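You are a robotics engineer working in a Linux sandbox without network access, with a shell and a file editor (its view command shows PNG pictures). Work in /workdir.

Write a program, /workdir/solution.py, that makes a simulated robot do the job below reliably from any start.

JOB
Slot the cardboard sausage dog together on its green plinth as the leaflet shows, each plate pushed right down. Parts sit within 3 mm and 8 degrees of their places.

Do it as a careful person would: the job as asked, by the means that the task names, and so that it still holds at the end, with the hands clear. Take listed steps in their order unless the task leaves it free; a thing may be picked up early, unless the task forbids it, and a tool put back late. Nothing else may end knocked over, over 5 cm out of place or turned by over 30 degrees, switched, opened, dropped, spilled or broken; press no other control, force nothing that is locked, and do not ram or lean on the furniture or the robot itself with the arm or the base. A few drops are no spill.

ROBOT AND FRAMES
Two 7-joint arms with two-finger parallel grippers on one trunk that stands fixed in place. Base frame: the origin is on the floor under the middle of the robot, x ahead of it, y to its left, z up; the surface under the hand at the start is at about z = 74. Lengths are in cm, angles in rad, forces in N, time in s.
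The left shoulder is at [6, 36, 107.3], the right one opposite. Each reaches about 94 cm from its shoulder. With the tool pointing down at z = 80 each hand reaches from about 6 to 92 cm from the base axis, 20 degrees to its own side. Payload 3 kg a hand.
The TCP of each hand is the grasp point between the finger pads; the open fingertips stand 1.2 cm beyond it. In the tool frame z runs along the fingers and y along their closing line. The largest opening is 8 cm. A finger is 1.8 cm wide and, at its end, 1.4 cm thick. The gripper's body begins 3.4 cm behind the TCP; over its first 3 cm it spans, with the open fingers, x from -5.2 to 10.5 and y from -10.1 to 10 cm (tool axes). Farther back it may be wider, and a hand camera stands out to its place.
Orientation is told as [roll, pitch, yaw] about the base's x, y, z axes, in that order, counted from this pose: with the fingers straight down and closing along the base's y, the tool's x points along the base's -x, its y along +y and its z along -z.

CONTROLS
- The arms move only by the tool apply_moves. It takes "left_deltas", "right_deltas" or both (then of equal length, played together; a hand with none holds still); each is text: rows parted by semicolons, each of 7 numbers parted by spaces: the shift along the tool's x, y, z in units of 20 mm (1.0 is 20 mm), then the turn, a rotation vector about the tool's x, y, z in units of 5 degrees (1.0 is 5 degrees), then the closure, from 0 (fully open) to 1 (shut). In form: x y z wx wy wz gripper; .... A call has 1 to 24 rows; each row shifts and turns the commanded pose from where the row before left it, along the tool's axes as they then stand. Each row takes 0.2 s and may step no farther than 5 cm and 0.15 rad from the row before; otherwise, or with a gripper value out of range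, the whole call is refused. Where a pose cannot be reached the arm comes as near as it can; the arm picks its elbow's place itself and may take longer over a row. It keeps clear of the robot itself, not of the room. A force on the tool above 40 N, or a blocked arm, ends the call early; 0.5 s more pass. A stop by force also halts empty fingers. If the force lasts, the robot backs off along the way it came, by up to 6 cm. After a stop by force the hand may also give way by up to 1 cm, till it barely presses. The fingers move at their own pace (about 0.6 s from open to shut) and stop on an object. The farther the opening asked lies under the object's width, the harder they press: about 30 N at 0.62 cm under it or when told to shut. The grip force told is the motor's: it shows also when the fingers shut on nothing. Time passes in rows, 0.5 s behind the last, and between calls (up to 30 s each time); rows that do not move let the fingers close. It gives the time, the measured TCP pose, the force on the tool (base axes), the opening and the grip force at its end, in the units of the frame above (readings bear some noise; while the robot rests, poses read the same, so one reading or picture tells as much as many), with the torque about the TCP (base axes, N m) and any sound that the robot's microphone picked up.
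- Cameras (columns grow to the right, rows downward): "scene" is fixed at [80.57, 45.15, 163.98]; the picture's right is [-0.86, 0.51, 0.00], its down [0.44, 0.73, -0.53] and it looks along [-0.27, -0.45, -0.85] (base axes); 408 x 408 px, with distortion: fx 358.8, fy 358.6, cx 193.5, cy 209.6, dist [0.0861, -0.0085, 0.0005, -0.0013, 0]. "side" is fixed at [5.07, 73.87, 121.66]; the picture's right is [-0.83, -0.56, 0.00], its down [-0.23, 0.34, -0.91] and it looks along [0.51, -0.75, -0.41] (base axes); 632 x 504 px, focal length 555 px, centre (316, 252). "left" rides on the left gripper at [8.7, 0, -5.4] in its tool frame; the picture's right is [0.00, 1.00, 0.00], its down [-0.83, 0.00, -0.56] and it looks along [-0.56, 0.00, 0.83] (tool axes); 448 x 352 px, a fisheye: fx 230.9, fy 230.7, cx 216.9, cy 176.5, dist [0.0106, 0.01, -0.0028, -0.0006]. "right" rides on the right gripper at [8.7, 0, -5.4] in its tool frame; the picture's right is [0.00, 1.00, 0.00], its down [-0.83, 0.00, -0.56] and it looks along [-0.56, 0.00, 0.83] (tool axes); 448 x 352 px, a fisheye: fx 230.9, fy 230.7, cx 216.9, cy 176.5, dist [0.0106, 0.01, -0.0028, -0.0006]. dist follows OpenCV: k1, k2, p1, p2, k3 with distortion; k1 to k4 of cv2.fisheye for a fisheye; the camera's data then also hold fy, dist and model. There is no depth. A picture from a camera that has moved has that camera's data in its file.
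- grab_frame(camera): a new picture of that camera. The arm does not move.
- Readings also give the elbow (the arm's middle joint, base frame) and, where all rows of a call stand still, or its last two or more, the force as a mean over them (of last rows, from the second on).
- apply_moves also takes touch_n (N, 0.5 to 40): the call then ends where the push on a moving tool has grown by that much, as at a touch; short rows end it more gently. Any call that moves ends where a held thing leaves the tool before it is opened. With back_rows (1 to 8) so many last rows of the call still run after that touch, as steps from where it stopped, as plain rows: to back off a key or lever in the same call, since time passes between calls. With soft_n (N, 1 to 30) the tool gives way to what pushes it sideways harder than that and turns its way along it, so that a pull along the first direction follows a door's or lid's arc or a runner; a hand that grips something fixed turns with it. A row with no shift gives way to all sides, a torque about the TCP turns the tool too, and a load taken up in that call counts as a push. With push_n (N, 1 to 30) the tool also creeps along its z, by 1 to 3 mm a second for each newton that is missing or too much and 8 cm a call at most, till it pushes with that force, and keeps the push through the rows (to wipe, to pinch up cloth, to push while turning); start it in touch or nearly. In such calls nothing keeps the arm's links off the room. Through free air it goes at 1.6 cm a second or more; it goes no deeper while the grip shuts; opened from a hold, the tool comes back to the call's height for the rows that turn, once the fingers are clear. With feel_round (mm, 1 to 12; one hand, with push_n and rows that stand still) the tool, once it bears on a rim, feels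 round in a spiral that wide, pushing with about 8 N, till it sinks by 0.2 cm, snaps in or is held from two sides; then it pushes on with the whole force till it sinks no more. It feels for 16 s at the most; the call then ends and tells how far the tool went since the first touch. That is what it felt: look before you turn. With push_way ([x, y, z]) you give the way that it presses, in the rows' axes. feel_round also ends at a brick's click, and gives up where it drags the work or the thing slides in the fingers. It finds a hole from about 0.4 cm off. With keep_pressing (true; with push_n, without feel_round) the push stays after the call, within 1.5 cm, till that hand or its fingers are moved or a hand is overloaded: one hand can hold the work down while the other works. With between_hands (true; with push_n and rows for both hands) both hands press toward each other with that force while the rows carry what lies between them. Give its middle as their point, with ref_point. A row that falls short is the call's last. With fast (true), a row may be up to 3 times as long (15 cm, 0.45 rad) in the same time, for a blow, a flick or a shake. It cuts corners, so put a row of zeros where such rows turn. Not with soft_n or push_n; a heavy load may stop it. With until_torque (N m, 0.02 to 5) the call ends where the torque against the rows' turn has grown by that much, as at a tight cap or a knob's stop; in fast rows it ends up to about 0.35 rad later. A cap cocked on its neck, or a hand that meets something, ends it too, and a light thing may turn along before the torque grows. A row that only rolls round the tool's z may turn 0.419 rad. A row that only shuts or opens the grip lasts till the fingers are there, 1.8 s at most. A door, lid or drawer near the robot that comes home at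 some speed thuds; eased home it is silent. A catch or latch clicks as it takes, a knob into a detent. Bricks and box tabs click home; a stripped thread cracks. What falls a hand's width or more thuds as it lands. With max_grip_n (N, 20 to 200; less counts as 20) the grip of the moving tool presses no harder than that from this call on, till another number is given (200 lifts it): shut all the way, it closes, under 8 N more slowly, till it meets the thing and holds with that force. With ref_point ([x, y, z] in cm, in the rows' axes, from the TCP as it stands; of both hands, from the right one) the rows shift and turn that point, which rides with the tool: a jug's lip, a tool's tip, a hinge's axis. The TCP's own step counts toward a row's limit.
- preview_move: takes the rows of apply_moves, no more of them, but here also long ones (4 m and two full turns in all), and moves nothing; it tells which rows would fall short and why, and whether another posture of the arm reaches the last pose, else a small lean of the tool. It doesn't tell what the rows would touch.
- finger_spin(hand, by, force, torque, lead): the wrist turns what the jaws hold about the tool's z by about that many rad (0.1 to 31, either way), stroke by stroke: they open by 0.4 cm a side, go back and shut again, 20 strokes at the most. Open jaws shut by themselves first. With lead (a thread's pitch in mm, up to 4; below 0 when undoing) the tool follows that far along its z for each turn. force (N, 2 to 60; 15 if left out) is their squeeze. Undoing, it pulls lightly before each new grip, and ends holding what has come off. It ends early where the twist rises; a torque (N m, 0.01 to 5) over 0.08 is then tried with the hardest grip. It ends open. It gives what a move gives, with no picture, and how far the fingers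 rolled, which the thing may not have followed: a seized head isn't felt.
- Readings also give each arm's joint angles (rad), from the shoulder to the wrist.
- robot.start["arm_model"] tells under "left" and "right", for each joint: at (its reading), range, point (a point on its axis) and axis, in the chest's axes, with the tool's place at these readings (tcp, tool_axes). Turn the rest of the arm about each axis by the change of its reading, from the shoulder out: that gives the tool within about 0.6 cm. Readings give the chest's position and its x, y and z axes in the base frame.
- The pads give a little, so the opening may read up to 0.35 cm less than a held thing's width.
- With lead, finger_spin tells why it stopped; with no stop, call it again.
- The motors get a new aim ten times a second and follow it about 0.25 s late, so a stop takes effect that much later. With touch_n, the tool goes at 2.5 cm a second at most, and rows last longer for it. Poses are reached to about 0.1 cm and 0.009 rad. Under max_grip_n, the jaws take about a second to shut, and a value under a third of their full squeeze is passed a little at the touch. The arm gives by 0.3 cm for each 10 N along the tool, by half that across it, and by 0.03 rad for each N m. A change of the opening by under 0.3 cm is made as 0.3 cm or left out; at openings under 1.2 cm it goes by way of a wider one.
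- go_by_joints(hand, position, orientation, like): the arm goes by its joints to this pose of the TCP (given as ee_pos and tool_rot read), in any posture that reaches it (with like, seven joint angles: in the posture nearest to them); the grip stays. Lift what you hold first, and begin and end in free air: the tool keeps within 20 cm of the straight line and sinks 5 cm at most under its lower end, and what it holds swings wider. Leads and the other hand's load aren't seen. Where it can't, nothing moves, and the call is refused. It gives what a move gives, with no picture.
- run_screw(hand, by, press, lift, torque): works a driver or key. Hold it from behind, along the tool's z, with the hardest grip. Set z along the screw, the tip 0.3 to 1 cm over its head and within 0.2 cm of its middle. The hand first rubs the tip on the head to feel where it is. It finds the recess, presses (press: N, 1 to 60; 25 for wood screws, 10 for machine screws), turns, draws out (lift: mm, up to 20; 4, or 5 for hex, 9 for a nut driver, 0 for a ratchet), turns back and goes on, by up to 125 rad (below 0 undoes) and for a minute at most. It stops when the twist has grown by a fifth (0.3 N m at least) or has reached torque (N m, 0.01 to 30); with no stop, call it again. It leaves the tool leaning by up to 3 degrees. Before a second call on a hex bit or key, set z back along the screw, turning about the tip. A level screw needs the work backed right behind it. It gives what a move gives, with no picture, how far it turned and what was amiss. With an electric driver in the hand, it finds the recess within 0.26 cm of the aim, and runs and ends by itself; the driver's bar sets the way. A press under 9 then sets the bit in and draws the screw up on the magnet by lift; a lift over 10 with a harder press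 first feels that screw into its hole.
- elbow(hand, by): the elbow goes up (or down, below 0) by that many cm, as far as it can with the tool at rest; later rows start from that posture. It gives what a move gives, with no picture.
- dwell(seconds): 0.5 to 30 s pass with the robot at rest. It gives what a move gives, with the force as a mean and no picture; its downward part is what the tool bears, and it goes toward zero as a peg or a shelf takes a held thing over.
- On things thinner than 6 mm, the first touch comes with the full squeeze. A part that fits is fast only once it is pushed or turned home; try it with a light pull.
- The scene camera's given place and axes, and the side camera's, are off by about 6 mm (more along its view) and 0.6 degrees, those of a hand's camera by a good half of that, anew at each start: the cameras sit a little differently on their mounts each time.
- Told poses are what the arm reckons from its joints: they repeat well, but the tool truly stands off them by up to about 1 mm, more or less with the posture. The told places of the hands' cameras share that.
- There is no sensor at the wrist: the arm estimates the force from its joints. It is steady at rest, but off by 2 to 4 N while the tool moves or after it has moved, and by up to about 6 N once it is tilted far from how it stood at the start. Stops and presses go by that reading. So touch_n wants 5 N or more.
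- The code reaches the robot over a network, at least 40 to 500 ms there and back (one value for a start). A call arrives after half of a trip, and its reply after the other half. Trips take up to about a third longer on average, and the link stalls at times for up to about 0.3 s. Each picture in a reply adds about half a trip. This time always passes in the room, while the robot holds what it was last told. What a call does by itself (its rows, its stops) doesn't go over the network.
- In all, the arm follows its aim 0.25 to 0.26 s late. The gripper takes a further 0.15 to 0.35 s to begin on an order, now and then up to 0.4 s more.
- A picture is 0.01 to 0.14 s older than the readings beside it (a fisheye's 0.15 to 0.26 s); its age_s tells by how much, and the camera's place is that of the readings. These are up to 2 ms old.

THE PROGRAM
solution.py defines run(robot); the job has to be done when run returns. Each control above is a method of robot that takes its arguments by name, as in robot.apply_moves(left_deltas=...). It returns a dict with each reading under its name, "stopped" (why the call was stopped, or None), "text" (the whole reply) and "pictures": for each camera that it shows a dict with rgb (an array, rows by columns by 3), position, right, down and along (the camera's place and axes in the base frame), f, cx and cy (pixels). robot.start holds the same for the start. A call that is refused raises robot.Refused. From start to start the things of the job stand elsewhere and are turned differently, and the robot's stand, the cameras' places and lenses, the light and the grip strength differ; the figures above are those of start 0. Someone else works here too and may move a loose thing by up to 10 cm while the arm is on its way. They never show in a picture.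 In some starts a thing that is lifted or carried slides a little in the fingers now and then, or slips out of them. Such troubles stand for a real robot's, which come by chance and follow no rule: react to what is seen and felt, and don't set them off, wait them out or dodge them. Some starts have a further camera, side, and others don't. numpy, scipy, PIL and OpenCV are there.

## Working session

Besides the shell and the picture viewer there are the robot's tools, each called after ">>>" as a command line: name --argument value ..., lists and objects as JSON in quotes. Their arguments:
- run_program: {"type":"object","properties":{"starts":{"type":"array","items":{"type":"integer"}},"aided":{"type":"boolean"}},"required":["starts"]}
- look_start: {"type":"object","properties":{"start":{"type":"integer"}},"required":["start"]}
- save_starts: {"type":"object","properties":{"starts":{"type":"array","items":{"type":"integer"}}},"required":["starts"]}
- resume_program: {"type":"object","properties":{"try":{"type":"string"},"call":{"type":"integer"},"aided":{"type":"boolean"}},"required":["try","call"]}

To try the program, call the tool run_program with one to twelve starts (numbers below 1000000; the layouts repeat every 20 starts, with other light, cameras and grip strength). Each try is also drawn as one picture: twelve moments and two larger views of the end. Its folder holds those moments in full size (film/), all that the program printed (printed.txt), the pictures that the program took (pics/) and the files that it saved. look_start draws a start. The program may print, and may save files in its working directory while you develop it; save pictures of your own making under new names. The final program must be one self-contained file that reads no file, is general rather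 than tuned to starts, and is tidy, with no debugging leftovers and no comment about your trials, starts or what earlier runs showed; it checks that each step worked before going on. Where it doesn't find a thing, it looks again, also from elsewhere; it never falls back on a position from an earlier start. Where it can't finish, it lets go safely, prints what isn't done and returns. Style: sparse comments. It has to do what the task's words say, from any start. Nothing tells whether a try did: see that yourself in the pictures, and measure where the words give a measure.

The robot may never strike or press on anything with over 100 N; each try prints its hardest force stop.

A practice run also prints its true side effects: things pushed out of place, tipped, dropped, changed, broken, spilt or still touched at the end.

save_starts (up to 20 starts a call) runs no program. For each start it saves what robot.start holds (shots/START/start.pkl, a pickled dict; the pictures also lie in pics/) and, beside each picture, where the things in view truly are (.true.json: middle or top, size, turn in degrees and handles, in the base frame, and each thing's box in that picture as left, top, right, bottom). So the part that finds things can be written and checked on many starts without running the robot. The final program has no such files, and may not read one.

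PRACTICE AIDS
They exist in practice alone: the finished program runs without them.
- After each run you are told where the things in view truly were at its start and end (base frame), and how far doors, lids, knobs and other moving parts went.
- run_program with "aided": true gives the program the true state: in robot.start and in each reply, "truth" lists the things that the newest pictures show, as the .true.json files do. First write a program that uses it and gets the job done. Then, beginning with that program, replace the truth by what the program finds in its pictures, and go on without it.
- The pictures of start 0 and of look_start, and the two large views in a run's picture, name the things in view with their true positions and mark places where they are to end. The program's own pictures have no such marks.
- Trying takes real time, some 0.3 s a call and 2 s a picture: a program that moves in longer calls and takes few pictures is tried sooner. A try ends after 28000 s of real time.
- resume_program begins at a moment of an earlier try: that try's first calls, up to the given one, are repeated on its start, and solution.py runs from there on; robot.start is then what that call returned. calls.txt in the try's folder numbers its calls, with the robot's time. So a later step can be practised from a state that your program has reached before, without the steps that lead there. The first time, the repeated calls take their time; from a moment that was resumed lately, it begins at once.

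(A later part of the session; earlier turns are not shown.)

>>> run_program --starts '[400,402,404,405,406,407,409,410,412,414,416,417]'

```text
start 400: the program ran to its end; ended at 748 s after 426 calls; force stops 0; side effects: none; picture: runs/041_start400/film.png
truly, at the start (base frame, cm): green plinth middle [64.2, 1.5, 75.3], turned -90.0 degrees; body plate middle [49.2, 3.5, 79.8], turned -90.0 degrees; leg plate middle [69.6, 36.9, 79.4], turned -90.0 degrees; leg plate middle [69.9, -21.1, 79.4], turned -90.0 degrees; red rib middle [62.3, 28.1, 78.2], turned -90.0 degrees; yellow rib middle [54.9, 28.0, 77.9], turned -90.0 degrees; red rib middle [62.5, -29.9, 78.2], turned -90.0 degrees; yellow rib middle [55.1, -30.0, 77.9], turned -90.0 degrees; blue rib middle [47.7, -21.2, 77.7], turned -90.0 degrees; yellow rib middle [47.7, -30.0, 77.9], turned -90.0 degrees; blue rib middle [55.1, -21.2, 77.7], turned -90.0 degrees; green collar middle [62.2, 36.9, 78.4], turned -90.0 degrees; head plate middle [69.7, 28.1, 77.7], turned -90.0 degrees; muzzle plate middle [47.5, 28.0, 77.0], turned -90.0 degrees; nose plate middle [47.4, 36.8, 76.5], turned -90.0 degrees; ear plate middle [54.8, 36.8, 78.2], turned -90.0 degrees
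truly, at the end (base frame, cm): green plinth middle [64.1, 0.2, 75.3], turned -91.0 degrees; body plate middle [64.2, 3.4, 83.4], turned -90.0 degrees; leg plate middle [64.2, 9.9, 79.4], turned -1.0 degrees; leg plate middle [64.1, -9.3, 79.4], turned 179.0 degrees; red rib middle [64.3, 7.5, 81.0], turned 0.0 degrees; yellow rib middle [64.2, 5.1, 81.0], turned 0.0 degrees; red rib middle [64.2, 2.7, 81.0], turned 180.0 degrees; yellow rib middle [64.2, 0.3, 81.0], turned 180.0 degrees; blue rib middle [64.2, -2.1, 81.0], turned 179.0 degrees; yellow rib middle [64.2, -4.5, 81.0], turned 180.0 degrees; blue rib middle [64.1, -6.9, 81.0], turned 180.0 degrees; green collar middle [64.3, 12.3, 82.8], turned 0.0 degrees; head plate middle [64.3, 15.1, 85.9], turned -1.0 degrees; muzzle plate middle [64.3, 18.3, 84.9], turned 0.0 degrees; nose plate middle [64.3, 20.7, 85.2], turned -1.0 degrees; ear plate middle [66.2, 15.0, 86.2], turned -92.0 degrees
The dog is complete.

start 402: the program ran to its end; ended at 1043 s after 502 calls; force stops 0; side effects: none; picture: runs/041_start402/film.png
truly, at the start (base frame, cm): green plinth middle [61.1, 8.0, 75.3], turned -93.0 degrees; body plate middle [46.3, 11.0, 79.8], turned -93.0 degrees; leg plate middle [68.8, 43.0, 79.4], turned -93.0 degrees; leg plate middle [65.4, -14.9, 79.4], turned -93.0 degrees; red rib middle [60.9, 34.7, 78.2], turned -93.0 degrees; yellow rib middle [53.5, 35.1, 77.9], turned -93.0 degrees; red rib middle [57.5, -23.2, 78.2], turned -93.0 degrees; yellow rib middle [50.1, -22.8, 77.9], turned -93.0 degrees; blue rib middle [43.2, -13.6, 77.7], turned -93.0 degrees; yellow rib middle [42.7, -22.3, 77.9], turned -93.0 degrees; blue rib middle [50.6, -14.0, 77.7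], turned -93.0 degrees; green collar middle [61.5, 43.5, 78.4], turned -93.0 degrees; head plate middle [68.3, 34.2, 77.7], turned -93.0 degrees; muzzle plate middle [46.2, 35.6, 77.0], turned -93.0 degrees; nose plate middle [46.7, 44.3, 76.5], turned -93.0 degrees; ear plate middle [54.1, 43.9, 78.2], turned -93.0 degrees
truly, at the end (base frame, cm): green plinth middle [61.0, 7.0, 75.3], turned -94.0 degrees; body plate middle [61.3, 10.1, 83.4], turned -94.0 degrees; leg plate middle [61.7, 16.6, 79.4], turned -4.0 degrees; leg plate middle [60.5, -2.5, 79.4], turned 176.0 degrees; red rib middle [61.6, 14.2, 81.0], turned -4.0 degrees; yellow rib middle [61.4, 11.8, 81.0], turned -4.0 degrees; red rib middle [61.3, 9.4, 81.0], turned 176.0 degrees; yellow rib middle [60.8, 2.3, 81.0], turned 176.0 degrees; blue rib middle [60.9, 4.6, 81.0], turned 176.0 degrees; yellow rib middle [61.1, 7.0, 81.0], turned 176.0 degrees; blue rib middle [60.7, -0.2, 81.0], turned 176.0 degrees; green collar middle [61.9, 19.0, 82.8], turned -4.0 degrees; head plate middle [62.1, 21.8, 85.9], turned -5.0 degrees; muzzle plate middle [62.3, 25.0, 84.9], turned -4.0 degrees; nose plate middle [62.4, 27.4, 85.2], turned -4.0 degrees; ear plate middle [64.1, 21.7, 86.2], turned -95.0 degrees
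Setback: the collar does not go into its slot
Setback: the collar is not where it stood
The dog is complete.

start 404: the program ran to its end; ended at 747 s after 420 calls; force stops 0; side effects: none; picture: runs/041_start404/film.png
truly, at the start (base frame, cm): green plinth middle [61.5, 7.3, 75.3], turned 80.0 degrees; body plate middle [47.2, 4.4, 79.8], turned -91.0 degrees; leg plate middle [68.2, 37.4, 79.4], turned -91.0 degrees; leg plate middle [67.5, -20.6, 79.4], turned -91.0 degrees; red rib middle [60.7, 28.7, 78.2], turned -91.0 degrees; yellow rib middle [53.3, 28.8, 77.9], turned -91.0 degrees; red rib middle [60.0, -29.3, 78.2], turned -91.0 degrees; yellow rib middle [52.6, -29.2, 77.9], turned -91.0 degrees; blue rib middle [45.3, -20.3, 77.7], turned -91.0 degrees; yellow rib middle [45.2, -29.1, 77.9], turned -91.0 degrees; blue rib middle [52.7, -20.4, 77.7], turned -91.0 degrees; green collar middle [60.8, 37.5, 78.4], turned -91.0 degrees; head plate middle [68.1, 28.6, 77.7], turned -91.0 degrees; muzzle plate middle [45.9, 28.9, 77.0], turned -91.0 degrees; nose plate middle [46.0, 37.7, 76.5], turned -91.0 degrees; ear plate middle [53.4, 37.6, 78.2], turned -91.0 degrees
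truly, at the end (base frame, cm): green plinth middle [61.3, 3.4, 75.3], turned 63.0 degrees; body plate middle [62.7, 6.1, 83.4], turned -117.0 degrees; leg plate middle [65.6, 11.9, 79.4], turned -27.0 degrees; leg plate middle [56.9, -5.2, 79.4], turned 153.0 degrees; red rib middle [64.6, 9.8, 81.0], turned -27.0 degrees; yellow rib middle [63.5, 7.6, 81.0], turned -27.0 degrees; red rib middle [62.4, 5.5, 81.0], turned 153.0 degrees; yellow rib middle [59.1, -0.9, 81.0], turned 153.0 degrees; blue rib middle [60.2, 1.3, 81.0], turned 153.0 degrees; yellow rib middle [61.3, 3.3, 81.0], turned 153.0 degrees; blue rib middle [58.0, -3.0, 81.0], turned 153.0 degrees; green collar middle [66.7, 14.1, 82.8], turned -27.0 degrees; head plate middle [68.0, 16.6, 85.9], turned -27.0 degrees; muzzle plate middle [69.4, 19.4, 84.9], turned -27.0 degrees; nose plate middle [70.5, 21.5, 85.2], turned -27.0 degrees; ear plate middle [69.7, 15.7, 86.2], turned -117.0 degrees
The dog is complete.

start 405: the program ran to its end; ended at 749 s after 428 calls; force stops 0; side effects: none; picture: runs/041_start405/film.png
truly, at the start (base frame, cm): green plinth middle [70.6, 5.3, 75.3], turned -89.0 degrees; body plate middle [55.5, 7.2, 79.8], turned -89.0 degrees; leg plate middle [75.5, 40.8, 79.4], turned -89.0 degrees; leg plate middle [76.6, -17.2, 79.4], turned -89.0 degrees; red rib middle [68.3, 31.9, 78.2], turned -89.0 degrees; yellow rib middle [60.9, 31.8, 77.9], turned -89.0 degrees; red rib middle [69.3, -26.1, 78.2], turned -89.0 degrees; yellow rib middle [61.9, -26.2, 77.9], turned -89.0 degrees; blue rib middle [54.4, -17.6, 77.7], turned -89.0 degrees; yellow rib middle [54.5, -26.4, 77.9], turned -89.0 degrees; blue rib middle [61.8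, -17.4, 77.7], turned -89.0 degrees; green collar middle [68.1, 40.7, 78.4], turned -89.0 degrees; head plate middle [75.7, 32.0, 77.7], turned -89.0 degrees; muzzle plate middle [53.5, 31.6, 77.0], turned -89.0 degrees; nose plate middle [53.3, 40.4, 76.5], turned -89.0 degrees; ear plate middle [60.7, 40.6, 78.2], turned -89.0 degrees
truly, at the end (base frame, cm): green plinth middle [70.4, 4.2, 75.3], turned -89.0 degrees; body plate middle [70.5, 7.4, 83.4], turned -89.0 degrees; leg plate middle [70.3, 13.9, 79.4], turned 1.0 degrees; leg plate middle [70.7, -5.3, 79.4], turned -179.0 degrees; red rib middle [70.4, 11.5, 81.0], turned 1.0 degrees; yellow rib middle [70.4, 9.1, 81.0], turned 1.0 degrees; red rib middle [70.5, 6.7, 81.0], turned -179.0 degrees; yellow rib middle [70.6, 4.3, 81.0], turned -179.0 degrees; blue rib middle [70.7, -2.9, 81.0], turned -178.0 degrees; yellow rib middle [70.6, -0.5, 81.0], turned -179.0 degrees; blue rib middle [70.6, 1.9, 81.0], turned -179.0 degrees; green collar middle [70.3, 16.3, 82.8], turned 1.0 degrees; head plate middle [70.2, 19.1, 85.9], turned 1.0 degrees; muzzle plate middle [70.1, 22.3, 84.9], turned 1.0 degrees; nose plate middle [70.1, 24.7, 85.2], turned 1.0 degrees; ear plate middle [72.1, 19.1, 86.2], turned -89.0 degrees
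The dog is complete.

start 406: the program ran to its end; ended at 735 s after 413 calls; force stops 0; side effects: none; picture: runs/041_start406/film.png
truly, at the start (base frame, cm): green plinth middle [61.0, -4.3, 75.3], turned -52.0 degrees; body plate middle [45.7, 0.4, 79.8], turned -88.0 degrees; leg plate middle [64.8, 34.6, 79.4], turned -88.0 degrees; leg plate middle [67.3, -23.4, 79.4], turned -88.0 degrees; red rib middle [57.8, 25.5, 78.2], turned -88.0 degrees; yellow rib middle [50.4, 25.2, 77.9], turned -88.0 degrees; red rib middle [60.3, -32.5, 78.2], turned -88.0 degrees; yellow rib middle [52.9, -32.8, 77.9], turned -88.0 degrees; blue rib middle [45.1, -24.3, 77.7], turned -88.0 degrees; yellow rib middle [45.5, -33.1, 77.9], turned -88.0 degrees; blue rib middle [52.5, -24.0, 77.7], turned -88.0 degrees; green collar middle [57.5, 34.3, 78.4], turned -88.0 degrees; head plate middle [65.2, 25.8, 77.7], turned -88.0 degrees; muzzle plate middle [43.0, 24.9, 77.0], turned -88.0 degrees; nose plate middle [42.7, 33.6, 76.5], turned -88.0 degrees; ear plate middle [50.1, 34.0, 78.2], turned -88.0 degrees
truly, at the end (base frame, cm): green plinth middle [60.9, -4.4, 75.3], turned -52.0 degrees; body plate middle [59.1, -2.0, 83.4], turned -52.0 degrees; leg plate middle [55.1, 3.2, 79.4], turned 38.0 degrees; leg plate middle [66.8, -12.0, 79.4], turned -142.0 degrees; red rib middle [56.6, 1.3, 81.0], turned 38.0 degrees; yellow rib middle [63.9, -8.2, 81.0], turned 38.0 degrees; red rib middle [59.5, -2.5, 81.0], turned -142.0 degrees; yellow rib middle [61.0, -4.4, 81.0], turned -142.0 degrees; blue rib middle [62.4, -6.3, 81.0], turned -142.0 degrees; yellow rib middle [58.0, -0.6, 81.0], turned -142.0 degrees; blue rib middle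 [65.3, -10.1, 81.0], turned -142.0 degrees; green collar middle [53.6, 5.1, 82.8], turned 38.0 degrees; head plate middle [51.9, 7.3, 85.9], turned 39.0 degrees; muzzle plate middle [50.0, 9.9, 84.9], turned 38.0 degrees; nose plate middle [48.5, 11.7, 85.2], turned 38.0 degrees; ear plate middle [53.4, 8.5, 86.2], turned -51.0 degrees
The dog is complete.

start 407: the program ran to its end; ended at 723 s after 432 calls; force stops 0; side effects: none; picture: runs/041_start407/film.png
truly, at the start (base frame, cm): green plinth middle [60.8, 9.2, 75.3], turned -92.0 degrees; body plate middle [45.9, 12.0, 79.8], turned -92.0 degrees; leg plate middle [67.9, 44.4, 79.4], turned -92.0 degrees; leg plate middle [65.4, -13.6, 79.4], turned -92.0 degrees; red rib middle [60.1, 35.9, 78.2], turned -92.0 degrees; yellow rib middle [52.7, 36.2, 77.9], turned -92.0 degrees; red rib middle [57.7, -22.1, 78.2], turned -92.0 degrees; yellow rib middle [50.3, -21.7, 77.9], turned -92.0 degrees; blue rib middle [43.3, -12.6, 77.7], turned -92.0 degrees; yellow rib middle [42.9, -21.4, 77.9], turned -92.0 degrees; blue rib middle [50.7, -13.0, 77.7], turned -92.0 degrees; green collar middle [60.5, 44.7, 78.4], turned -92.0 degrees; head plate middle [67.5, 35.6, 77.7], turned -92.0 degrees; muzzle plate middle [45.3, 36.5, 77.0], turned -92.0 degrees; nose plate middle [45.7, 45.3, 76.5], turned -92.0 degrees; ear plate middle [53.1, 45.0, 78.2], turned -92.0 degrees
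truly, at the end (base frame, cm): green plinth middle [60.7, 8.1, 75.3], turned -93.0 degrees; body plate middle [60.9, 11.2, 83.4], turned -93.0 degrees; leg plate middle [61.2, 17.7, 79.4], turned -3.0 degrees; leg plate middle [60.2, -1.5, 79.4], turned 177.0 degrees; red rib middle [61.1, 15.3, 81.0], turned -3.0 degrees; yellow rib middle [61.0, 12.9, 81.0], turned -3.0 degrees; red rib middle [60.9, 10.5, 81.0], turned 177.0 degrees; yellow rib middle [60.5, 3.3, 81.0], turned 177.0 degrees; blue rib middle [60.6, 5.7, 81.0], turned 177.0 degrees; yellow rib middle [60.7, 8.1, 81.0], turned 177.0 degrees; blue rib middle [60.3, 0.9, 81.0], turned 177.0 degrees; green collar middle [61.3, 20.1, 82.8], turned -3.0 degrees; head plate middle [61.4, 22.9, 85.9], turned -3.0 degrees; muzzle plate middle [61.7, 26.1, 84.9], turned -3.0 degrees; nose plate middle [61.8, 28.5, 85.2], turned -3.0 degrees; ear plate middle [63.4, 22.8, 86.2], turned -93.0 degrees
The dog is complete.

start 409: the program ran to its end; ended at 1150 s after 560 calls; force stops 0; side effects: none; picture: runs/041_start409/film.png
truly, at the start (base frame, cm): green plinth middle [67.6, 13.9, 75.3], turned -87.0 degrees; body plate middle [52.5, 15.2, 79.8], turned -87.0 degrees; leg plate middle [71.4, 49.5, 79.4], turned -87.0 degrees; leg plate middle [74.4, -8.4, 79.4], turned -87.0 degrees; red rib middle [64.4, 40.3, 78.2], turned -87.0 degrees; yellow rib middle [57.0, 39.9, 77.9], turned -87.0 degrees; red rib middle [67.5, -17.6, 78.2], turned -87.0 degrees; yellow rib middle [60.1, -18.0, 77.9], turned -87.0 degrees; blue rib middle [52.2, -9.6, 77.7], turned -87.0 degrees; yellow rib middle [52.7, -18.4, 77.9], turned -87.0 degrees; blue rib middle [59.6, -9.2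, 77.7], turned -87.0 degrees; green collar middle [64.0, 49.1, 78.4], turned -87.0 degrees; head plate middle [71.8, 40.7, 77.7], turned -87.0 degrees; muzzle plate middle [49.7, 39.6, 77.0], turned -87.0 degrees; nose plate middle [49.2, 48.3, 76.5], turned -87.0 degrees; ear plate middle [56.6, 48.7, 78.2], turned -87.0 degrees
truly, at the end (base frame, cm): green plinth middle [67.5, 12.9, 75.3], turned -87.0 degrees; body plate middle [67.3, 16.0, 83.4], turned -87.0 degrees; leg plate middle [67.0, 22.5, 79.4], turned 3.0 degrees; leg plate middle [67.9, 3.3, 79.4], turned -177.0 degrees; red rib middle [67.2, 20.1, 81.0], turned 2.0 degrees; yellow rib middle [67.3, 17.7, 81.0], turned 3.0 degrees; red rib middle [67.4, 15.3, 81.0], turned 3.0 degrees; yellow rib middle [67.5, 12.9, 81.0], turned 3.0 degrees; blue rib middle [67.8, 5.7, 81.0], turned -177.0 degrees; yellow rib middle [67.7, 8.1, 81.0], turned -178.0 degrees; blue rib middle [67.6, 10.5, 81.0], turned -178.0 degrees; green collar middle [66.9, 24.9, 82.8], turned -177.0 degrees; head plate middle [66.8, 27.7, 85.9], turned 2.0 degrees; muzzle plate middle [66.7, 30.9, 84.9], turned 3.0 degrees; nose plate middle [66.5, 33.3, 85.2], turned 3.0 degrees; ear plate middle [68.8, 27.8, 86.2], turned -88.0 degrees
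Setback: the collar slipped out of the fingers
The dog is complete.

start 410: the program ran to its end; ended at 699 s after 423 calls; force stops 0; side effects: none; picture: runs/041_start410/film.png
truly, at the start (base frame, cm): green plinth middle [69.3, -1.3, 75.3], turned -103.0 degrees; body plate middle [52.8, 3.2, 79.8], turned -85.0 degrees; leg plate middle [70.2, 38.2, 79.4], turned -85.0 degrees; leg plate middle [75.6, -19.5, 79.4], turned -85.0 degrees; red rib middle [63.6, 28.8, 78.2], turned -85.0 degrees; yellow rib middle [56.3, 28.1, 77.9], turned -85.0 degrees; red rib middle [69.0, -28.9, 78.2], turned -85.0 degrees; yellow rib middle [61.6, -29.6, 77.9], turned -85.0 degrees; blue rib middle [53.4, -21.6, 77.7], turned -85.0 degrees; yellow rib middle [54.3, -30.3, 77.9], turned -85.0 degrees; blue rib middle [60.8, -20.9, 77.7], turned -85.0 degrees; green collar middle [62.8, 37.6, 78.4], turned -85.0 degrees; head plate middle [71.0, 29.5, 77.7], turned -85.0 degrees; muzzle plate middle [48.9, 27.4, 77.0], turned -85.0 degrees; nose plate middle [48.1, 36.2, 76.5], turned -85.0 degrees; ear plate middle [55.4, 36.9, 78.2], turned -85.0 degrees
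truly, at the end (base frame, cm): green plinth middle [69.2, 0.4, 75.3], turned -103.0 degrees; body plate middle [70.0, 3.4, 83.4], turned -103.0 degrees; leg plate middle [71.5, 9.7, 79.4], turned -13.0 degrees; leg plate middle [67.1, -9.0, 79.4], turned 167.0 degrees; red rib middle [71.0, 7.4, 81.0], turned -14.0 degrees; yellow rib middle [70.4, 5.0, 81.0], turned -13.0 degrees; red rib middle [69.9, 2.7, 81.0], turned 167.0 degrees; yellow rib middle [69.3, 0.4, 81.0], turned 167.0 degrees; blue rib middle [68.8, -2.0, 81.0], turned 167.0 degrees; yellow rib middle [68.2, -4.3, 81.0], turned 167.0 degrees; blue rib middle [67.6, -6.6, 81.0], turned 167.0 degrees; green collar middle [72.1, 12.1, 82.8], turned -13.0 degrees; head plate middle [72.7, 14.8, 85.9], turned -13.0 degrees; muzzle plate middle [73.4, 17.9, 84.9], turned -13.0 degrees; nose plate middle [74.0, 20.2, 85.2], turned -13.0 degrees; ear plate middle [74.6, 14.4, 86.2], turned -103.0 degrees
The dog is complete.

start 412: the program ran to its end; ended at 706 s after 436 calls; force stops 0; side effects: none; picture: runs/041_start412/film.png
truly, at the start (base frame, cm): green plinth middle [64.8, 9.7, 75.3], turned -80.0 degrees; body plate middle [51.4, 10.9, 79.8], turned -90.0 degrees; leg plate middle [71.7, 44.4, 79.4], turned -90.0 degrees; leg plate middle [72.2, -13.6, 79.4], turned -90.0 degrees; red rib middle [64.4, 35.5, 78.2], turned -90.0 degrees; yellow rib middle [57.0, 35.5, 77.9], turned -90.0 degrees; red rib middle [64.9, -22.5, 78.2], turned -90.0 degrees; yellow rib middle [57.5, -22.5, 77.9], turned -90.0 degrees; blue rib middle [50.0, -13.8, 77.7], turned -90.0 degrees; yellow rib middle [50.1, -22.6, 77.9], turned -90.0 degrees; blue rib middle [57.4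, -13.7, 77.7], turned -90.0 degrees; green collar middle [64.3, 44.3, 78.4], turned -90.0 degrees; head plate middle [71.8, 35.6, 77.7], turned -90.0 degrees; muzzle plate middle [49.6, 35.4, 77.0], turned -90.0 degrees; nose plate middle [49.5, 44.2, 76.5], turned -90.0 degrees; ear plate middle [56.9, 44.3, 78.2], turned -90.0 degrees
truly, at the end (base frame, cm): green plinth middle [64.8, 8.3, 75.3], turned -79.0 degrees; body plate middle [64.3, 11.4, 83.4], turned -80.0 degrees; leg plate middle [63.1, 17.8, 79.4], turned 10.0 degrees; leg plate middle [66.6, -1.1, 79.4], turned -169.0 degrees; red rib middle [63.6, 15.4, 81.0], turned 10.0 degrees; yellow rib middle [64.0, 13.1, 81.0], turned 11.0 degrees; red rib middle [64.5, 10.7, 81.0], turned -170.0 degrees; yellow rib middle [64.9, 8.3, 81.0], turned -169.0 degrees; blue rib middle [66.2, 1.3, 81.0], turned -170.0 degrees; yellow rib middle [65.8, 3.6, 81.0], turned -169.0 degrees; blue rib middle [65.3, 6.0, 81.0], turned -169.0 degrees; green collar middle [62.7, 20.2, 82.8], turned 10.0 degrees; head plate middle [62.2, 22.9, 85.9], turned 10.0 degrees; muzzle plate middle [61.6, 26.0, 84.9], turned 11.0 degrees; nose plate middle [61.2, 28.4, 85.2], turned 10.0 degrees; ear plate middle [64.1, 23.3, 86.2], turned -80.0 degrees
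The dog is complete.

start 414: the program ran to its end; ended at 736 s after 428 calls; force stops 0; side effects: none; picture: runs/041_start414/film.png
truly, at the start (base frame, cm): green plinth middle [67.4, 8.5, 75.3], turned -87.0 degrees; body plate middle [51.1, 8.0, 79.8], turned -89.0 degrees; leg plate middle [71.1, 41.7, 79.4], turned -89.0 degrees; leg plate middle [72.2, -16.3, 79.4], turned -89.0 degrees; red rib middle [63.9, 32.8, 78.2], turned -89.0 degrees; yellow rib middle [56.5, 32.6, 77.9], turned -89.0 degrees; red rib middle [65.0, -25.2, 78.2], turned -89.0 degrees; yellow rib middle [57.6, -25.4, 77.9], turned -89.0 degrees; blue rib middle [50.0, -16.7, 77.7], turned -89.0 degrees; yellow rib middle [50.2, -25.5, 77.9], turned -89.0 degrees; blue rib middle [57.4, -16.6, 77.7], turned -89.0 degrees; green collar middle [63.7, 41.6, 78.4], turned -89.0 degrees; head plate middle [71.3, 32.9, 77.7], turned -89.0 degrees; muzzle plate middle [49.1, 32.5, 77.0], turned -89.0 degrees; nose plate middle [48.9, 41.3, 76.5], turned -89.0 degrees; ear plate middle [56.3, 41.4, 78.2], turned -89.0 degrees
truly, at the end (base frame, cm): green plinth middle [67.5, 5.4, 75.3], turned -87.0 degrees; body plate middle [67.3, 8.5, 83.4], turned -87.0 degrees; leg plate middle [67.0, 15.0, 79.4], turned 3.0 degrees; leg plate middle [68.0, -4.2, 79.4], turned -177.0 degrees; red rib middle [67.1, 12.6, 81.0], turned 3.0 degrees; yellow rib middle [67.3, 10.2, 81.0], turned 3.0 degrees; red rib middle [67.4, 7.8, 81.0], turned -177.0 degrees; yellow rib middle [67.5, 5.4, 81.0], turned -177.0 degrees; blue rib middle [67.9, -1.8, 81.0], turned -177.0 degrees; yellow rib middle [67.8, 0.6, 81.0], turned -177.0 degrees; blue rib middle [67.7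, 3.0, 81.0], turned -177.0 degrees; green collar middle [66.8, 17.4, 82.8], turned 3.0 degrees; head plate middle [66.6, 20.2, 85.9], turned 3.0 degrees; muzzle plate middle [66.5, 23.4, 84.9], turned 3.0 degrees; nose plate middle [66.4, 25.8, 85.2], turned 3.0 degrees; ear plate middle [68.6, 20.3, 86.2], turned -87.0 degrees
The dog is complete.

start 416: the program ran to its end; ended at 1707 s after 817 calls; force stops 0; side effects: none; picture: runs/041_start416/film.png
truly, at the start (base frame, cm): green plinth middle [63.3, -3.6, 75.3], turned -87.0 degrees; body plate middle [48.2, -2.2, 79.8], turned -87.0 degrees; leg plate middle [67.2, 32.0, 79.4], turned -87.0 degrees; leg plate middle [69.9, -25.9, 79.4], turned -87.0 degrees; red rib middle [60.2, 22.9, 78.2], turned -87.0 degrees; yellow rib middle [52.9, 22.6, 77.9], turned -87.0 degrees; red rib middle [62.9, -35.0, 78.2], turned -87.0 degrees; yellow rib middle [55.5, -35.4, 77.9], turned -87.0 degrees; blue rib middle [47.7, -26.9, 77.7], turned -87.0 degrees; yellow rib middle [48.1, -35.7, 77.9], turned -87.0 degrees; blue rib middle [55.1, -26.6, 77.7], turned -87.0 degrees; green collar middle [59.8, 31.7, 78.4], turned -87.0 degrees; head plate middle [67.6, 23.2, 77.7], turned -87.0 degrees; muzzle plate middle [45.5, 22.2, 77.0], turned -87.0 degrees; nose plate middle [45.1, 31.0, 76.5], turned -87.0 degrees; ear plate middle [52.4, 31.3, 78.2], turned -87.0 degrees
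truly, at the end (base frame, cm): green plinth middle [63.1, -4.5, 75.3], turned -90.0 degrees; body plate middle [63.2, -1.4, 83.4], turned -90.0 degrees; leg plate middle [63.1, 5.1, 79.4], turned 0.0 degrees; leg plate middle [63.2, -14.1, 79.4], turned -180.0 degrees; red rib middle [63.2, 2.7, 81.0], turned 0.0 degrees; yellow rib middle [63.2, 0.3, 81.0], turned 0.0 degrees; red rib middle [63.2, -2.1, 81.0], turned 180.0 degrees; yellow rib middle [63.2, -9.3, 81.0], turned -179.0 degrees; blue rib middle [63.2, -6.9, 81.0], turned -180.0 degrees; yellow rib middle [63.2, -4.5, 81.0], turned -180.0 degrees; blue rib middle [63.2, -11.7, 81.0], turned -179.0 degrees; green collar middle [63.1, 7.5, 82.8], turned 0.0 degrees; head plate middle [63.1, 10.3, 85.9], turned 0.0 degrees; muzzle plate middle [63.1, 13.5, 84.9], turned 0.0 degrees; nose plate middle [63.1, 15.9, 85.2], turned 0.0 degrees; ear plate middle [65.1, 10.3, 86.2], turned -90.0 degrees
Setback: the leg plate slipped out of the fingers
Setback: the collar slipped out of the fingers
Setback: the fingers missed the collar
Setback: the fingers missed the collar
Setback: the fingers missed the collar
Setback: the fingers missed the collar
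Setback: the nose plate slipped out of the fingers
Setback: the nose plate does not go into its slot
The dog is complete.

start 417: the program ran to its end; ended at 830 s after 449 calls; force stops 0; side effects: none; picture: runs/041_start417/film.png
truly, at the start (base frame, cm): green plinth middle [59.7, 5.1, 75.3], turned -90.0 degrees; body plate middle [44.7, 7.2, 79.8], turned -90.0 degrees; leg plate middle [65.3, 40.5, 79.4], turned -90.0 degrees; leg plate middle [65.3, -17.5, 79.4], turned -90.0 degrees; red rib middle [57.9, 31.7, 78.2], turned -90.0 degrees; yellow rib middle [50.5, 31.7, 77.9], turned -90.0 degrees; red rib middle [57.9, -26.3, 78.2], turned -90.0 degrees; yellow rib middle [50.5, -26.3, 77.9], turned -90.0 degrees; blue rib middle [43.1, -17.5, 77.7], turned -90.0 degrees; yellow rib middle [43.1, -26.3, 77.9], turned -90.0 degrees; blue rib middle [50.5, -17.5, 77.7], turned -90.0 degrees; green collar middle [57.9, 40.5, 78.4], turned -90.0 degrees; head plate middle [65.3, 31.7, 77.7], turned -90.0 degrees; muzzle plate middle [43.1, 31.7, 77.0], turned -90.0 degrees; nose plate middle [43.1, 40.5, 76.5], turned -90.0 degrees; ear plate middle [50.5, 40.5, 78.2], turned -90.0 degrees
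truly, at the end (base frame, cm): green plinth middle [59.6, 4.1, 75.3], turned -91.0 degrees; body plate middle [59.7, 7.3, 83.4], turned -91.0 degrees; leg plate middle [59.8, 13.8, 79.4], turned -1.0 degrees; leg plate middle [59.5, -5.4, 79.4], turned 179.0 degrees; red rib middle [59.7, 11.4, 81.0], turned -1.0 degrees; yellow rib middle [59.7, 9.0, 81.0], turned -1.0 degrees; red rib middle [59.7, 6.6, 81.0], turned 179.0 degrees; yellow rib middle [59.7, 4.2, 81.0], turned 179.0 degrees; blue rib middle [59.6, 1.8, 81.0], turned 179.0 degrees; yellow rib middle [59.6, -0.6, 81.0], turned 179.0 degrees; blue rib middle [59.6, -3.0, 81.0], turned 179.0 degrees; green collar middle [59.8, 16.2, 82.8], turned -1.0 degrees; head plate middle [59.8, 19.0, 85.9], turned -1.0 degrees; muzzle plate middle [59.9, 22.2, 84.9], turned -1.0 degrees; nose plate middle [59.9, 24.6, 85.2], turned -1.0 degrees; ear plate middle [61.8, 19.0, 86.2], turned -90.0 degrees
Setback: the collar does not go into its slot
The dog is complete.
```

```bash
cd /workdir; cmp solution.py dev/clean_041.py && echo same; ls runs | tail -14; ls runs/041_start416 runs/041_start416/film; ls runs/041_start416/pics | wc -l
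```

```text
same
040_start318
040_start319
041_start400
041_start402
041_start404
041_start405
041_start406
041_start407
041_start409
041_start410
041_start412
041_start414
041_start416
041_start417
runs/041_start416:
calls.txt
film
film.png
pics
printed.txt
solution.py

runs/041_start416/film:
00_0s.png
01_51s.png
02_98s.png
03_175s.png
04_276s.png
05_385s.png
06_596s.png
07_786s.png
08_976s.png
09_1207s.png
10_1414s.png
11_1707s.png
312
```

View /workdir/runs/041_start416/film.png

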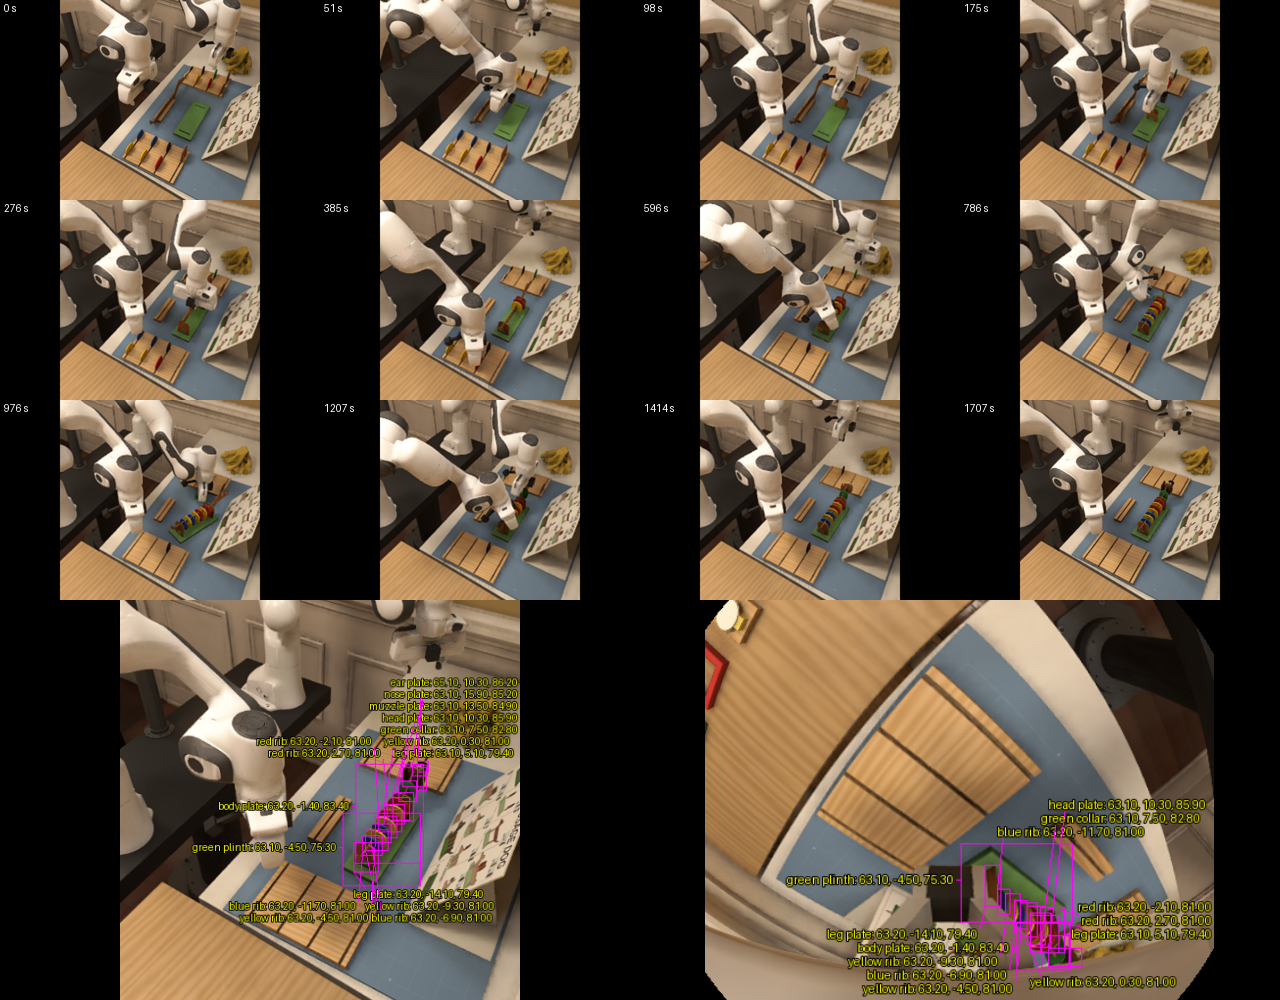

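```bash
cd /workdir; ls runs/041_start400/pics | tail -10; python3 - <<'EOF'
import glob,cv2,numpy as np
tiles=[]
for d in sorted(glob.glob('runs/041_start*')):
    fs=sorted(glob.glob(d+'/pics/*_left.png'),key=lambda f:int(f.split('/')[-1].split('_')[0]))
    im=cv2.imread(fs[-4])
    cv2.putText(im,d[-3:],(5,22),0,0.7,(255,255,255),2)
    tiles.append(im)
cv2.imwrite('/tmp/ends.png',np.vstack([np.hstack(tiles[i:i+4]) for i in (0,4,8)]))
EOF
```

```text
457_left.json
457_left.png
469_left.json
469_left.png
471_left.json
471_left.png
473_left.json
473_left.png
475_left.json
475_left.png
```

View /tmp/ends.png

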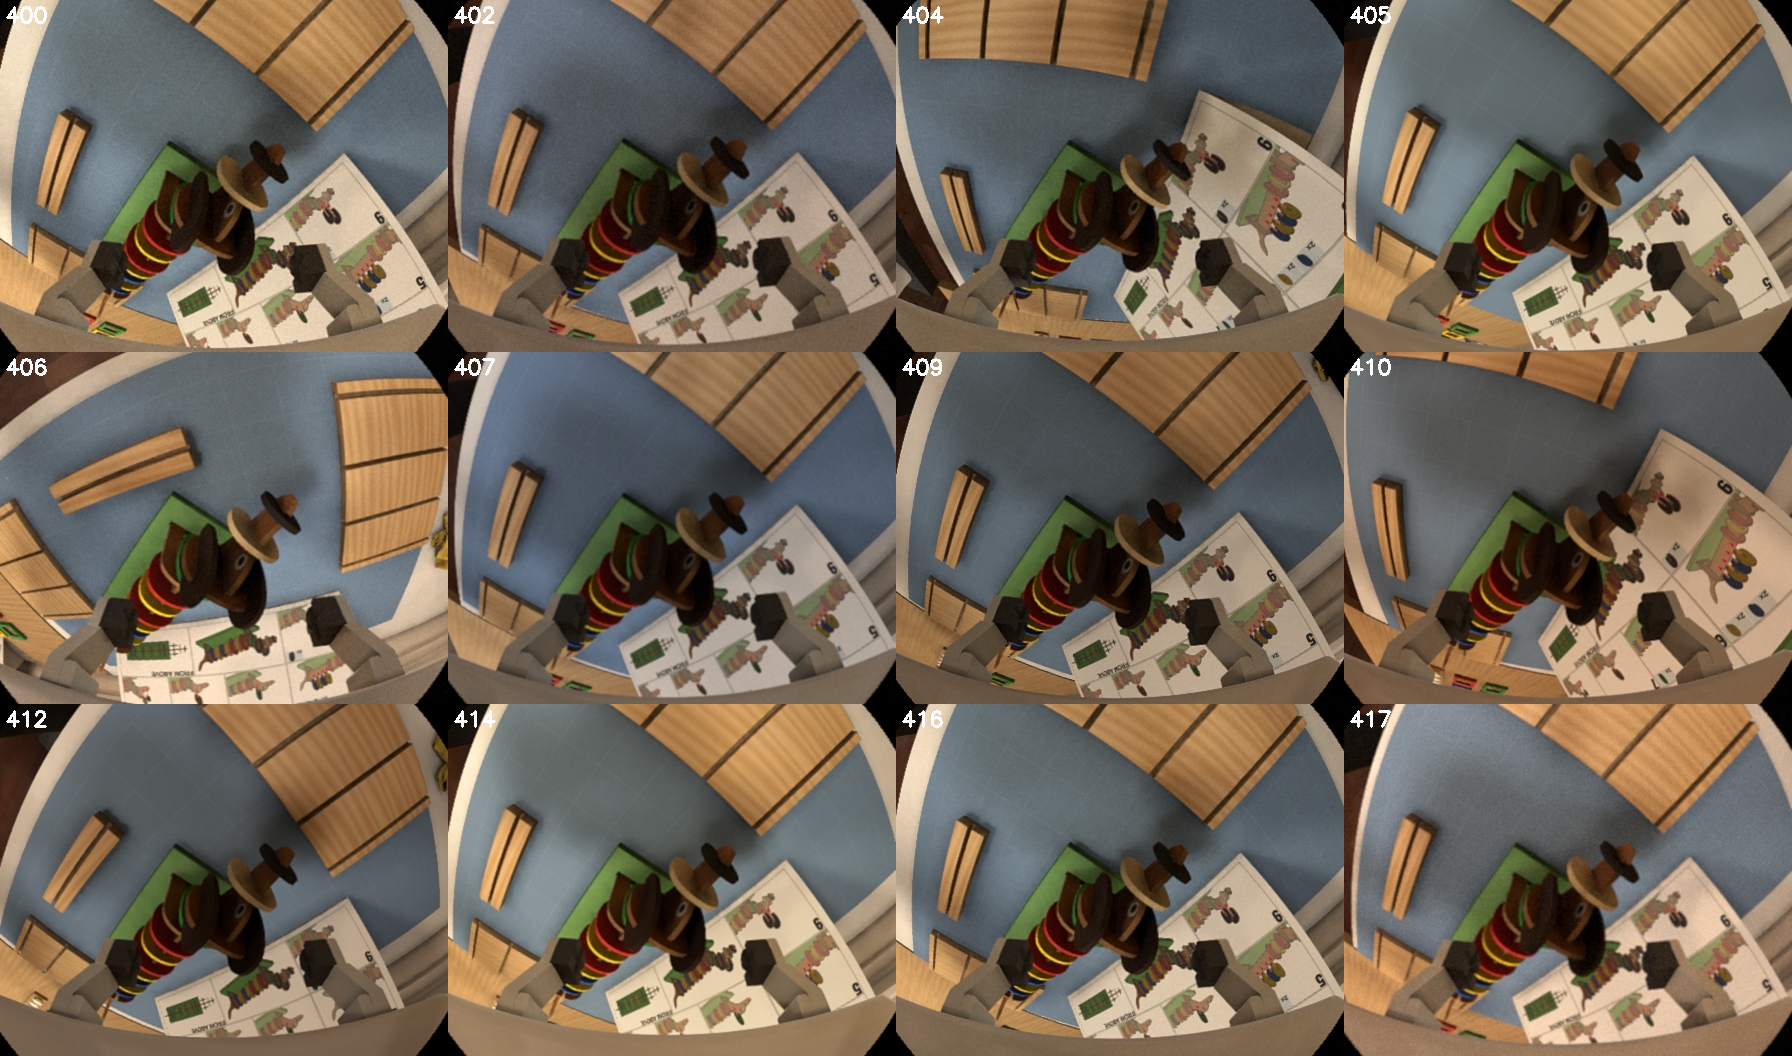

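```bash
cd /workdir; head -c 1500 runs/041_start416/calls.txt; echo; wc runs/041_start416/calls.txt; cat runs/041_start416/pics/$(ls runs/041_start416/pics | sed -n 21p) | head -c 900; cat dev/pic.py; cat dev/off.py | head -60
```

```text
1 2.5 s apply_moves
2 2.8 s grab_frame
3 4.4 s apply_moves
4 4.7 s grab_frame
5 7.0 s apply_moves
6 7.3 s grab_frame
7 9.3 s apply_moves
8 9.6 s grab_frame
9 11.9 s apply_moves
10 12.3 s grab_frame
11 15.8 s apply_moves
12 16.2 s grab_frame
13 18.6 s apply_moves
14 18.9 s grab_frame
15 22.6 s apply_moves
16 22.9 s grab_frame
17 25.8 s apply_moves
18 26.1 s grab_frame
19 30.9 s apply_moves
20 32.7 s apply_moves
21 33.0 s grab_frame
22 35.0 s apply_moves
23 35.3 s grab_frame
24 37.8 s apply_moves
25 38.1 s grab_frame
26 41.7 s apply_moves
27 42.0 s grab_frame
28 44.4 s apply_moves
29 44.8 s grab_frame
30 48.4 s apply_moves
31 48.7 s grab_frame
32 51.5 s apply_moves
33 51.8 s grab_frame
34 55.2 s apply_moves
35 62.7 s apply_moves
36 63.0 s grab_frame
37 66.0 s apply_moves
38 66.3 s grab_frame
39 68.8 s apply_moves
40 70.6 s apply_moves
41 71.6 s apply_moves
42 73.2 s apply_moves
43 78.8 s apply_moves
44 83.0 s apply_moves
45 83.3 s grab_frame
46 85.8 s apply_moves
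47 88.8 s apply_moves
48 92.0 s apply_moves
49 96.2 s apply_moves
50 97.5 s apply_moves
51 98.5 s apply_moves
52 101.9 s apply_moves
53 102.3 s grab_frame
54 105.3 s apply_moves
55 105.7 s grab_frame
56 109.1 s apply_moves
57 109.4 s grab_frame
58 115.4 s apply_moves
59 117.2 s apply_moves
60 117.5 s grab_frame
61 125.8 s apply_moves
62 126.1 s grab_frame
63 129.1 s apply_moves
64 129.5 s grab_frame
65 131.1 s preview_move
66 135.6 s apply_moves
67 138.0 s apply_moves
68 139.1 s apply_moves
69 140.1 s apply_moves
70 14
  817  3268 19638 runs/041_start416/calls.txt
{"position": [56.92, 2.56, 95.02], "right": [0.7189, 0.695, -0.0008], "down": [0.5753, -0.5944, 0.5619], "along": [0.39, -0.4044, -0.8273], "f": 230.9, "cx": 216.9, "cy": 176.5, "fy": 230.7, "dist": [0.0106, 0.01, -0.0028, -0.0006], "model": "fisheye", "age_s": 0.232}import sys; sys.path.insert(0,'/workdir/dev')
from off import *
ims=[]
for a in sys.argv[1:]:
    run,n=a.split(':'); run='runs/'+run
    ns=[int(f[-8:-4]) for f in sorted(glob.glob(run+'/v_*.pkl'))]; n=min(ns,key=lambda k:abs(k-int(n)))
    im=np.clip(load(run,n).rgb*1.25,0,255).astype(np.uint8).copy(); cv2.putText(im,f'{run[-3:]}:{n}',(5,20),0,0.6,(255,255,255),2); ims.append(im)
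sheet(ims,width=1400)
import json,sys,glob,os,pickle
sys.path.insert(0,'/workdir/dev')
from lib import *
from PIL import Image
np.set_printoptions(precision=3,suppress=True,linewidth=200)
import zlib,lib,time
lib.note=print
SHAPES={s.name:s for s in (*KIT,PLINTH,HOLDER,RACK)}
def Obj(n): return object.__new__(getattr(lib,n))
class Up(pickle.Unpickler):
    def persistent_load(s,n): return None if n=='robot' else {} if n=='reply' else SEATS[int(n[4:])] if n[:4]=='seat' else SHAPES[n]
    def find_class(s,m,n): return Obj if n=='Obj' else super().find_class(m,n)
def ld(p): return Up(open(p,'rb')).load()
def load(run,n,cam=None):
    d=ld(f'{run}/v_{n:04d}.pkl'); d['pic']['rgb']=np.frombuffer(zlib.decompress(d['rgb']),np.uint8).reshape(352,448,3)
    v=View(d['pic'],cam or d['camera'],d['tool'],d['opening']); v.truth=d['truth']; v.side=d['side']; v.extra=d
    return v
def overlay(v,parts,others=(),S=4,box=None,extra=None,margin=15,reach=2):
    im=cv2.resize(np.clip(v.rgb*1.4,0,255).astype(np.uint8),None,fx=S,fy=S,interpolation=cv2.INTER_CUBIC); al=[]
    for p in parts:
        P,uv,n=v.outline(p,others); al.append(uv)
        for q in uv: cv2.circle(im,tuple(((q+.5)*S-.5).round().astype(int).tolist()),1,(255,255,255),-1)
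        m=v.match(p,others,reach)
        for q in m[1]: cv2.circle(im,tuple(((q+.5)*S-.5).round().astype(int).tolist()),1,(255,0,255),-1)
    if extra is not None:
        al.append(extra)
        for q in extra: cv2.circle(im,tuple(((q+.5)*S-.5).round().astype(int).tolist()),1,(0,255,255),-1)
    if box is None:
        a=np.vstack(al); box=(*np.maximum(a.min(0)-margin,0).astype(int),*(a.max(0)+margin).astype(int))
    return im[box[1]*S:box[3]*S,box[0]*S:box[2]*S]
def sheet(ims,path='/tmp/a.png',width=1500):
    x=y=h=0; pos=[]
    for m in ims:
        if x and x+m.shape[1]>width: x=0;y+=h+4;h=0
        pos.append((x,y)); x+=m.shape[1]+4; h=max(h,m.shape[0])
    W=np.zeros((y+h,max(p[0]+m.shape[1] for p,m in zip(pos,ims)),3),np.uint8)
    for (x,y),m in zip(pos,ims): W[y:y+m.shape[0],x:x+m.shape[1]]=m
    Image.fromarray(W).save(path)
```

```bash
cd /workdir; cat > dev/pp.py <<'EOF'
import sys,glob,cv2,numpy as np,json
run=sys.argv[1]; lo,hi=int(sys.argv[2]),int(sys.argv[3]); step=int(sys.argv[4]) if len(sys.argv)>4 else 1
fs=sorted((f for f in glob.glob(f'runs/{run}/pics/*.png')),key=lambda f:int(f.split('/')[-1].split('_')[0]))
fs=[f for f in fs if lo<=int(f.split('/')[-1].split('_')[0])<=hi][::step]
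tiles=[]
for f in fs[:20]:
    im=np.clip(cv2.imread(f)*1.25,0,255).astype(np.uint8); im=cv2.resize(im,(400,314))
    cv2.putText(im,f.split('/')[-1][:-4],(5,20),0,0.6,(255,255,255),2); tiles.append(im)
tiles+=[tiles[0]*0]*(-len(tiles)%4)
cv2.imwrite('/tmp/a.png',np.vstack([np.hstack(tiles[i:i+4]) for i in range(0,len(tiles),4)]))
print(len(fs))
EOF
ls runs/041_start416/pics/*.png | sed 's/.*\///; s/.png//' | sort -n | tr '\n' ' '; echo; awk '$1>330 && $1<640 {printf "%s:%s%s ", $1, int($2), substr($4,1,1)}' runs/041_start416/calls.txt
```

```text
000_left 000_right 000_scene 000_side 002_left 004_right 007_left 009_left 011_left 014_left 017_left 019_left 022_left 026_right 028_right 031_right 033_right 036_right 038_right 041_right 045_left 047_left 056_left 067_left 070_left 072_left 076_left 079_left 081_left 103_left 105_left 114_left 123_left 125_left 129_right 131_right 138_right 147_right 150_right 153_left 155_left 163_left 172_left 175_left 177_left 179_left 188_left 199_left 201_left 212_left 223_right 226_right 234_right 245_right 247_right 256_right 268_right 270_right 279_right 290_right 293_right 301_right 315_right 317_right 325_right 338_left 340_left 354_left 356_left 358_left 362_left 365_left 367_left 381_left 383_left 385_left 388_left 391_left 394_left 410_left 412_left 414_left 418_left 421_left 423_left 440_left 442_left 444_left 447_left 449_left 451_left 468_left 470_left 472_left 475_left 479_left 481_left 494_right 496_right 498_right 502_right 506_left 508_left 510_left 513_left 516_left 518_left 541_left 543_left 545_left 549_left 561_right 563_right 565_right 568_right 572_left 574_left 604_right 613_left 615_left 626_left 640_left 642_left 648_left 660_left 662_left 669_left 679_left 681_left 695_left 697_left 699_left 703_left 706_left 708_left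 735_left 746_left 748_left 759_left 772_left 783_left 785_left 796_left 805_left 807_left 814_left 825_right 827_right 834_right 845_left 847_left 860_left 873_left 875_left 877_left 879_left 
331:669a 332:671a 333:672a 334:676a 335:676g 336:679a 337:679g 338:683a 339:683g 340:689a 341:691a 342:691g 343:699a 344:700a 345:700g 346:703a 347:704g 348:705p 349:707a 350:710a 351:711a 352:712a 353:713a 354:714a 355:716a 356:717a 357:722a 358:724a 359:725a 360:728a 361:729a 362:732a 363:733g 364:736a 365:736g 366:740a 367:740g 368:746a 369:748a 370:748g 371:756a 372:757a 373:758g 374:761a 375:761g 376:763p 377:767a 378:771a 379:772a 380:773a 381:774a 382:775a 383:778a 384:779a 385:782a 386:784a 387:785a 388:789a 389:790a 390:793a 391:793g 392:796a 393:797g 394:800a 395:801g 396:806a 397:808a 398:809g 399:816a 400:817g 401:820a 402:820g 403:822p 404:824a 405:827a 406:828a 407:829a 408:830a 409:831a 410:833a 411:834a 412:838a 413:841a 414:842a 415:845a 416:846a 417:849a 418:849g 419:852a 420:852g 421:856a 422:856g 423:862a 424:864a 425:864g 426:876a 427:877a 428:878g 429:881a 430:881g 431:885a 432:892g 433:894a 434:897a 435:898a 436:899a 437:900a 438:905a 439:906a 440:909a 441:910a 442:912a 443:912g 444:915a 445:916g 446:919a 447:919g 448:925a 449:927a 450:927g 451:932a 452:933a 453:936a 454:936g 455:939a 456:940g 457:943a 458:943g 459:949a 460:951a 461:951g 462:964a 463:965a 464:966g 465:969a 466:969g 467:971p 468:973a 469:976a 470:977a 471:978a 472:979a 473:980a 474:982a 475:983a 476:986a 477:991a 478:994a 479:997p 480:1002a 481:1004a 482:1007a 483:1009a 484:1011a 485:1013a 486:1014a 487:1017a 488:1017g 489:1020a 490:1020g 491:1024a 492:1024g 493:1030a 494:1032a 495:1032g 496:1042a 497:1044a 498:1048a 499:1049a 500:1050a 501:1052a 502:1056a 503:1058a 504:1061a 505:1062a 506:1063a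 507:1064g 508:1067a 509:1067g 510:1070a 511:1071g 512:1077a 513:1078a 514:1079g 515:1084a 516:1087a 517:1087g 518:1090a 519:1090g 520:1093p 521:1096a 522:1098a 523:1099a 524:1100a 525:1101a 526:1102a 527:1105a 528:1106a 529:1108a 530:1114a 531:1116a 532:1118a 533:1121a 534:1124a 535:1127a 536:1128a 537:1129a 538:1130a 539:1132a 540:1133a 541:1135a 542:1138a 543:1142a 544:1145a 545:1149a 546:1152a 547:1154a 548:1154g 549:1156a 550:1158a 551:1160a 552:1161a 553:1162a 554:1164a 555:1167a 556:1171a 557:1172g 558:1175a 559:1175g 560:1177a 561:1179a 562:1180a 563:1182a 564:1188a 565:1191a 566:1194a 567:1196a 568:1197a 569:1201a 570:1201g 571:1203a 572:1207a 573:1208a 574:1209a 575:1210a 576:1211a 577:1213a 578:1215a 579:1216a 580:1218a 581:1220a 582:1222a 583:1223g 584:1226a 585:1226g 586:1228a 587:1230a 588:1232a 589:1238a 590:1242a 591:1242g 592:1245a 593:1246a 594:1247a 595:1248a 596:1250a 597:1252a 598:1254a 599:1255a 600:1257a 601:1258a 602:1261a 603:1262g 604:1265a 605:1265g 606:1268a 607:1270a 608:1271a 609:1277a 610:1281a 611:1282g 612:1284a 613:1285a 614:1287a 615:1289a 616:1290a 617:1292a 618:1294a 619:1295a 620:1298a 621:1298g 622:1301a 623:1302g 624:1304a 625:1307a 626:1308a 627:1309a 628:1310a 629:1311a 630:1312a 631:1318a 632:1320a 633:1323a 634:1325a 635:1326a 636:1328a 637:1328g 638:1331a 639:1332g 
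```

```bash
cd /workdir; python3 dev/pp.py 041_start416 354 450
```

```text
23
```

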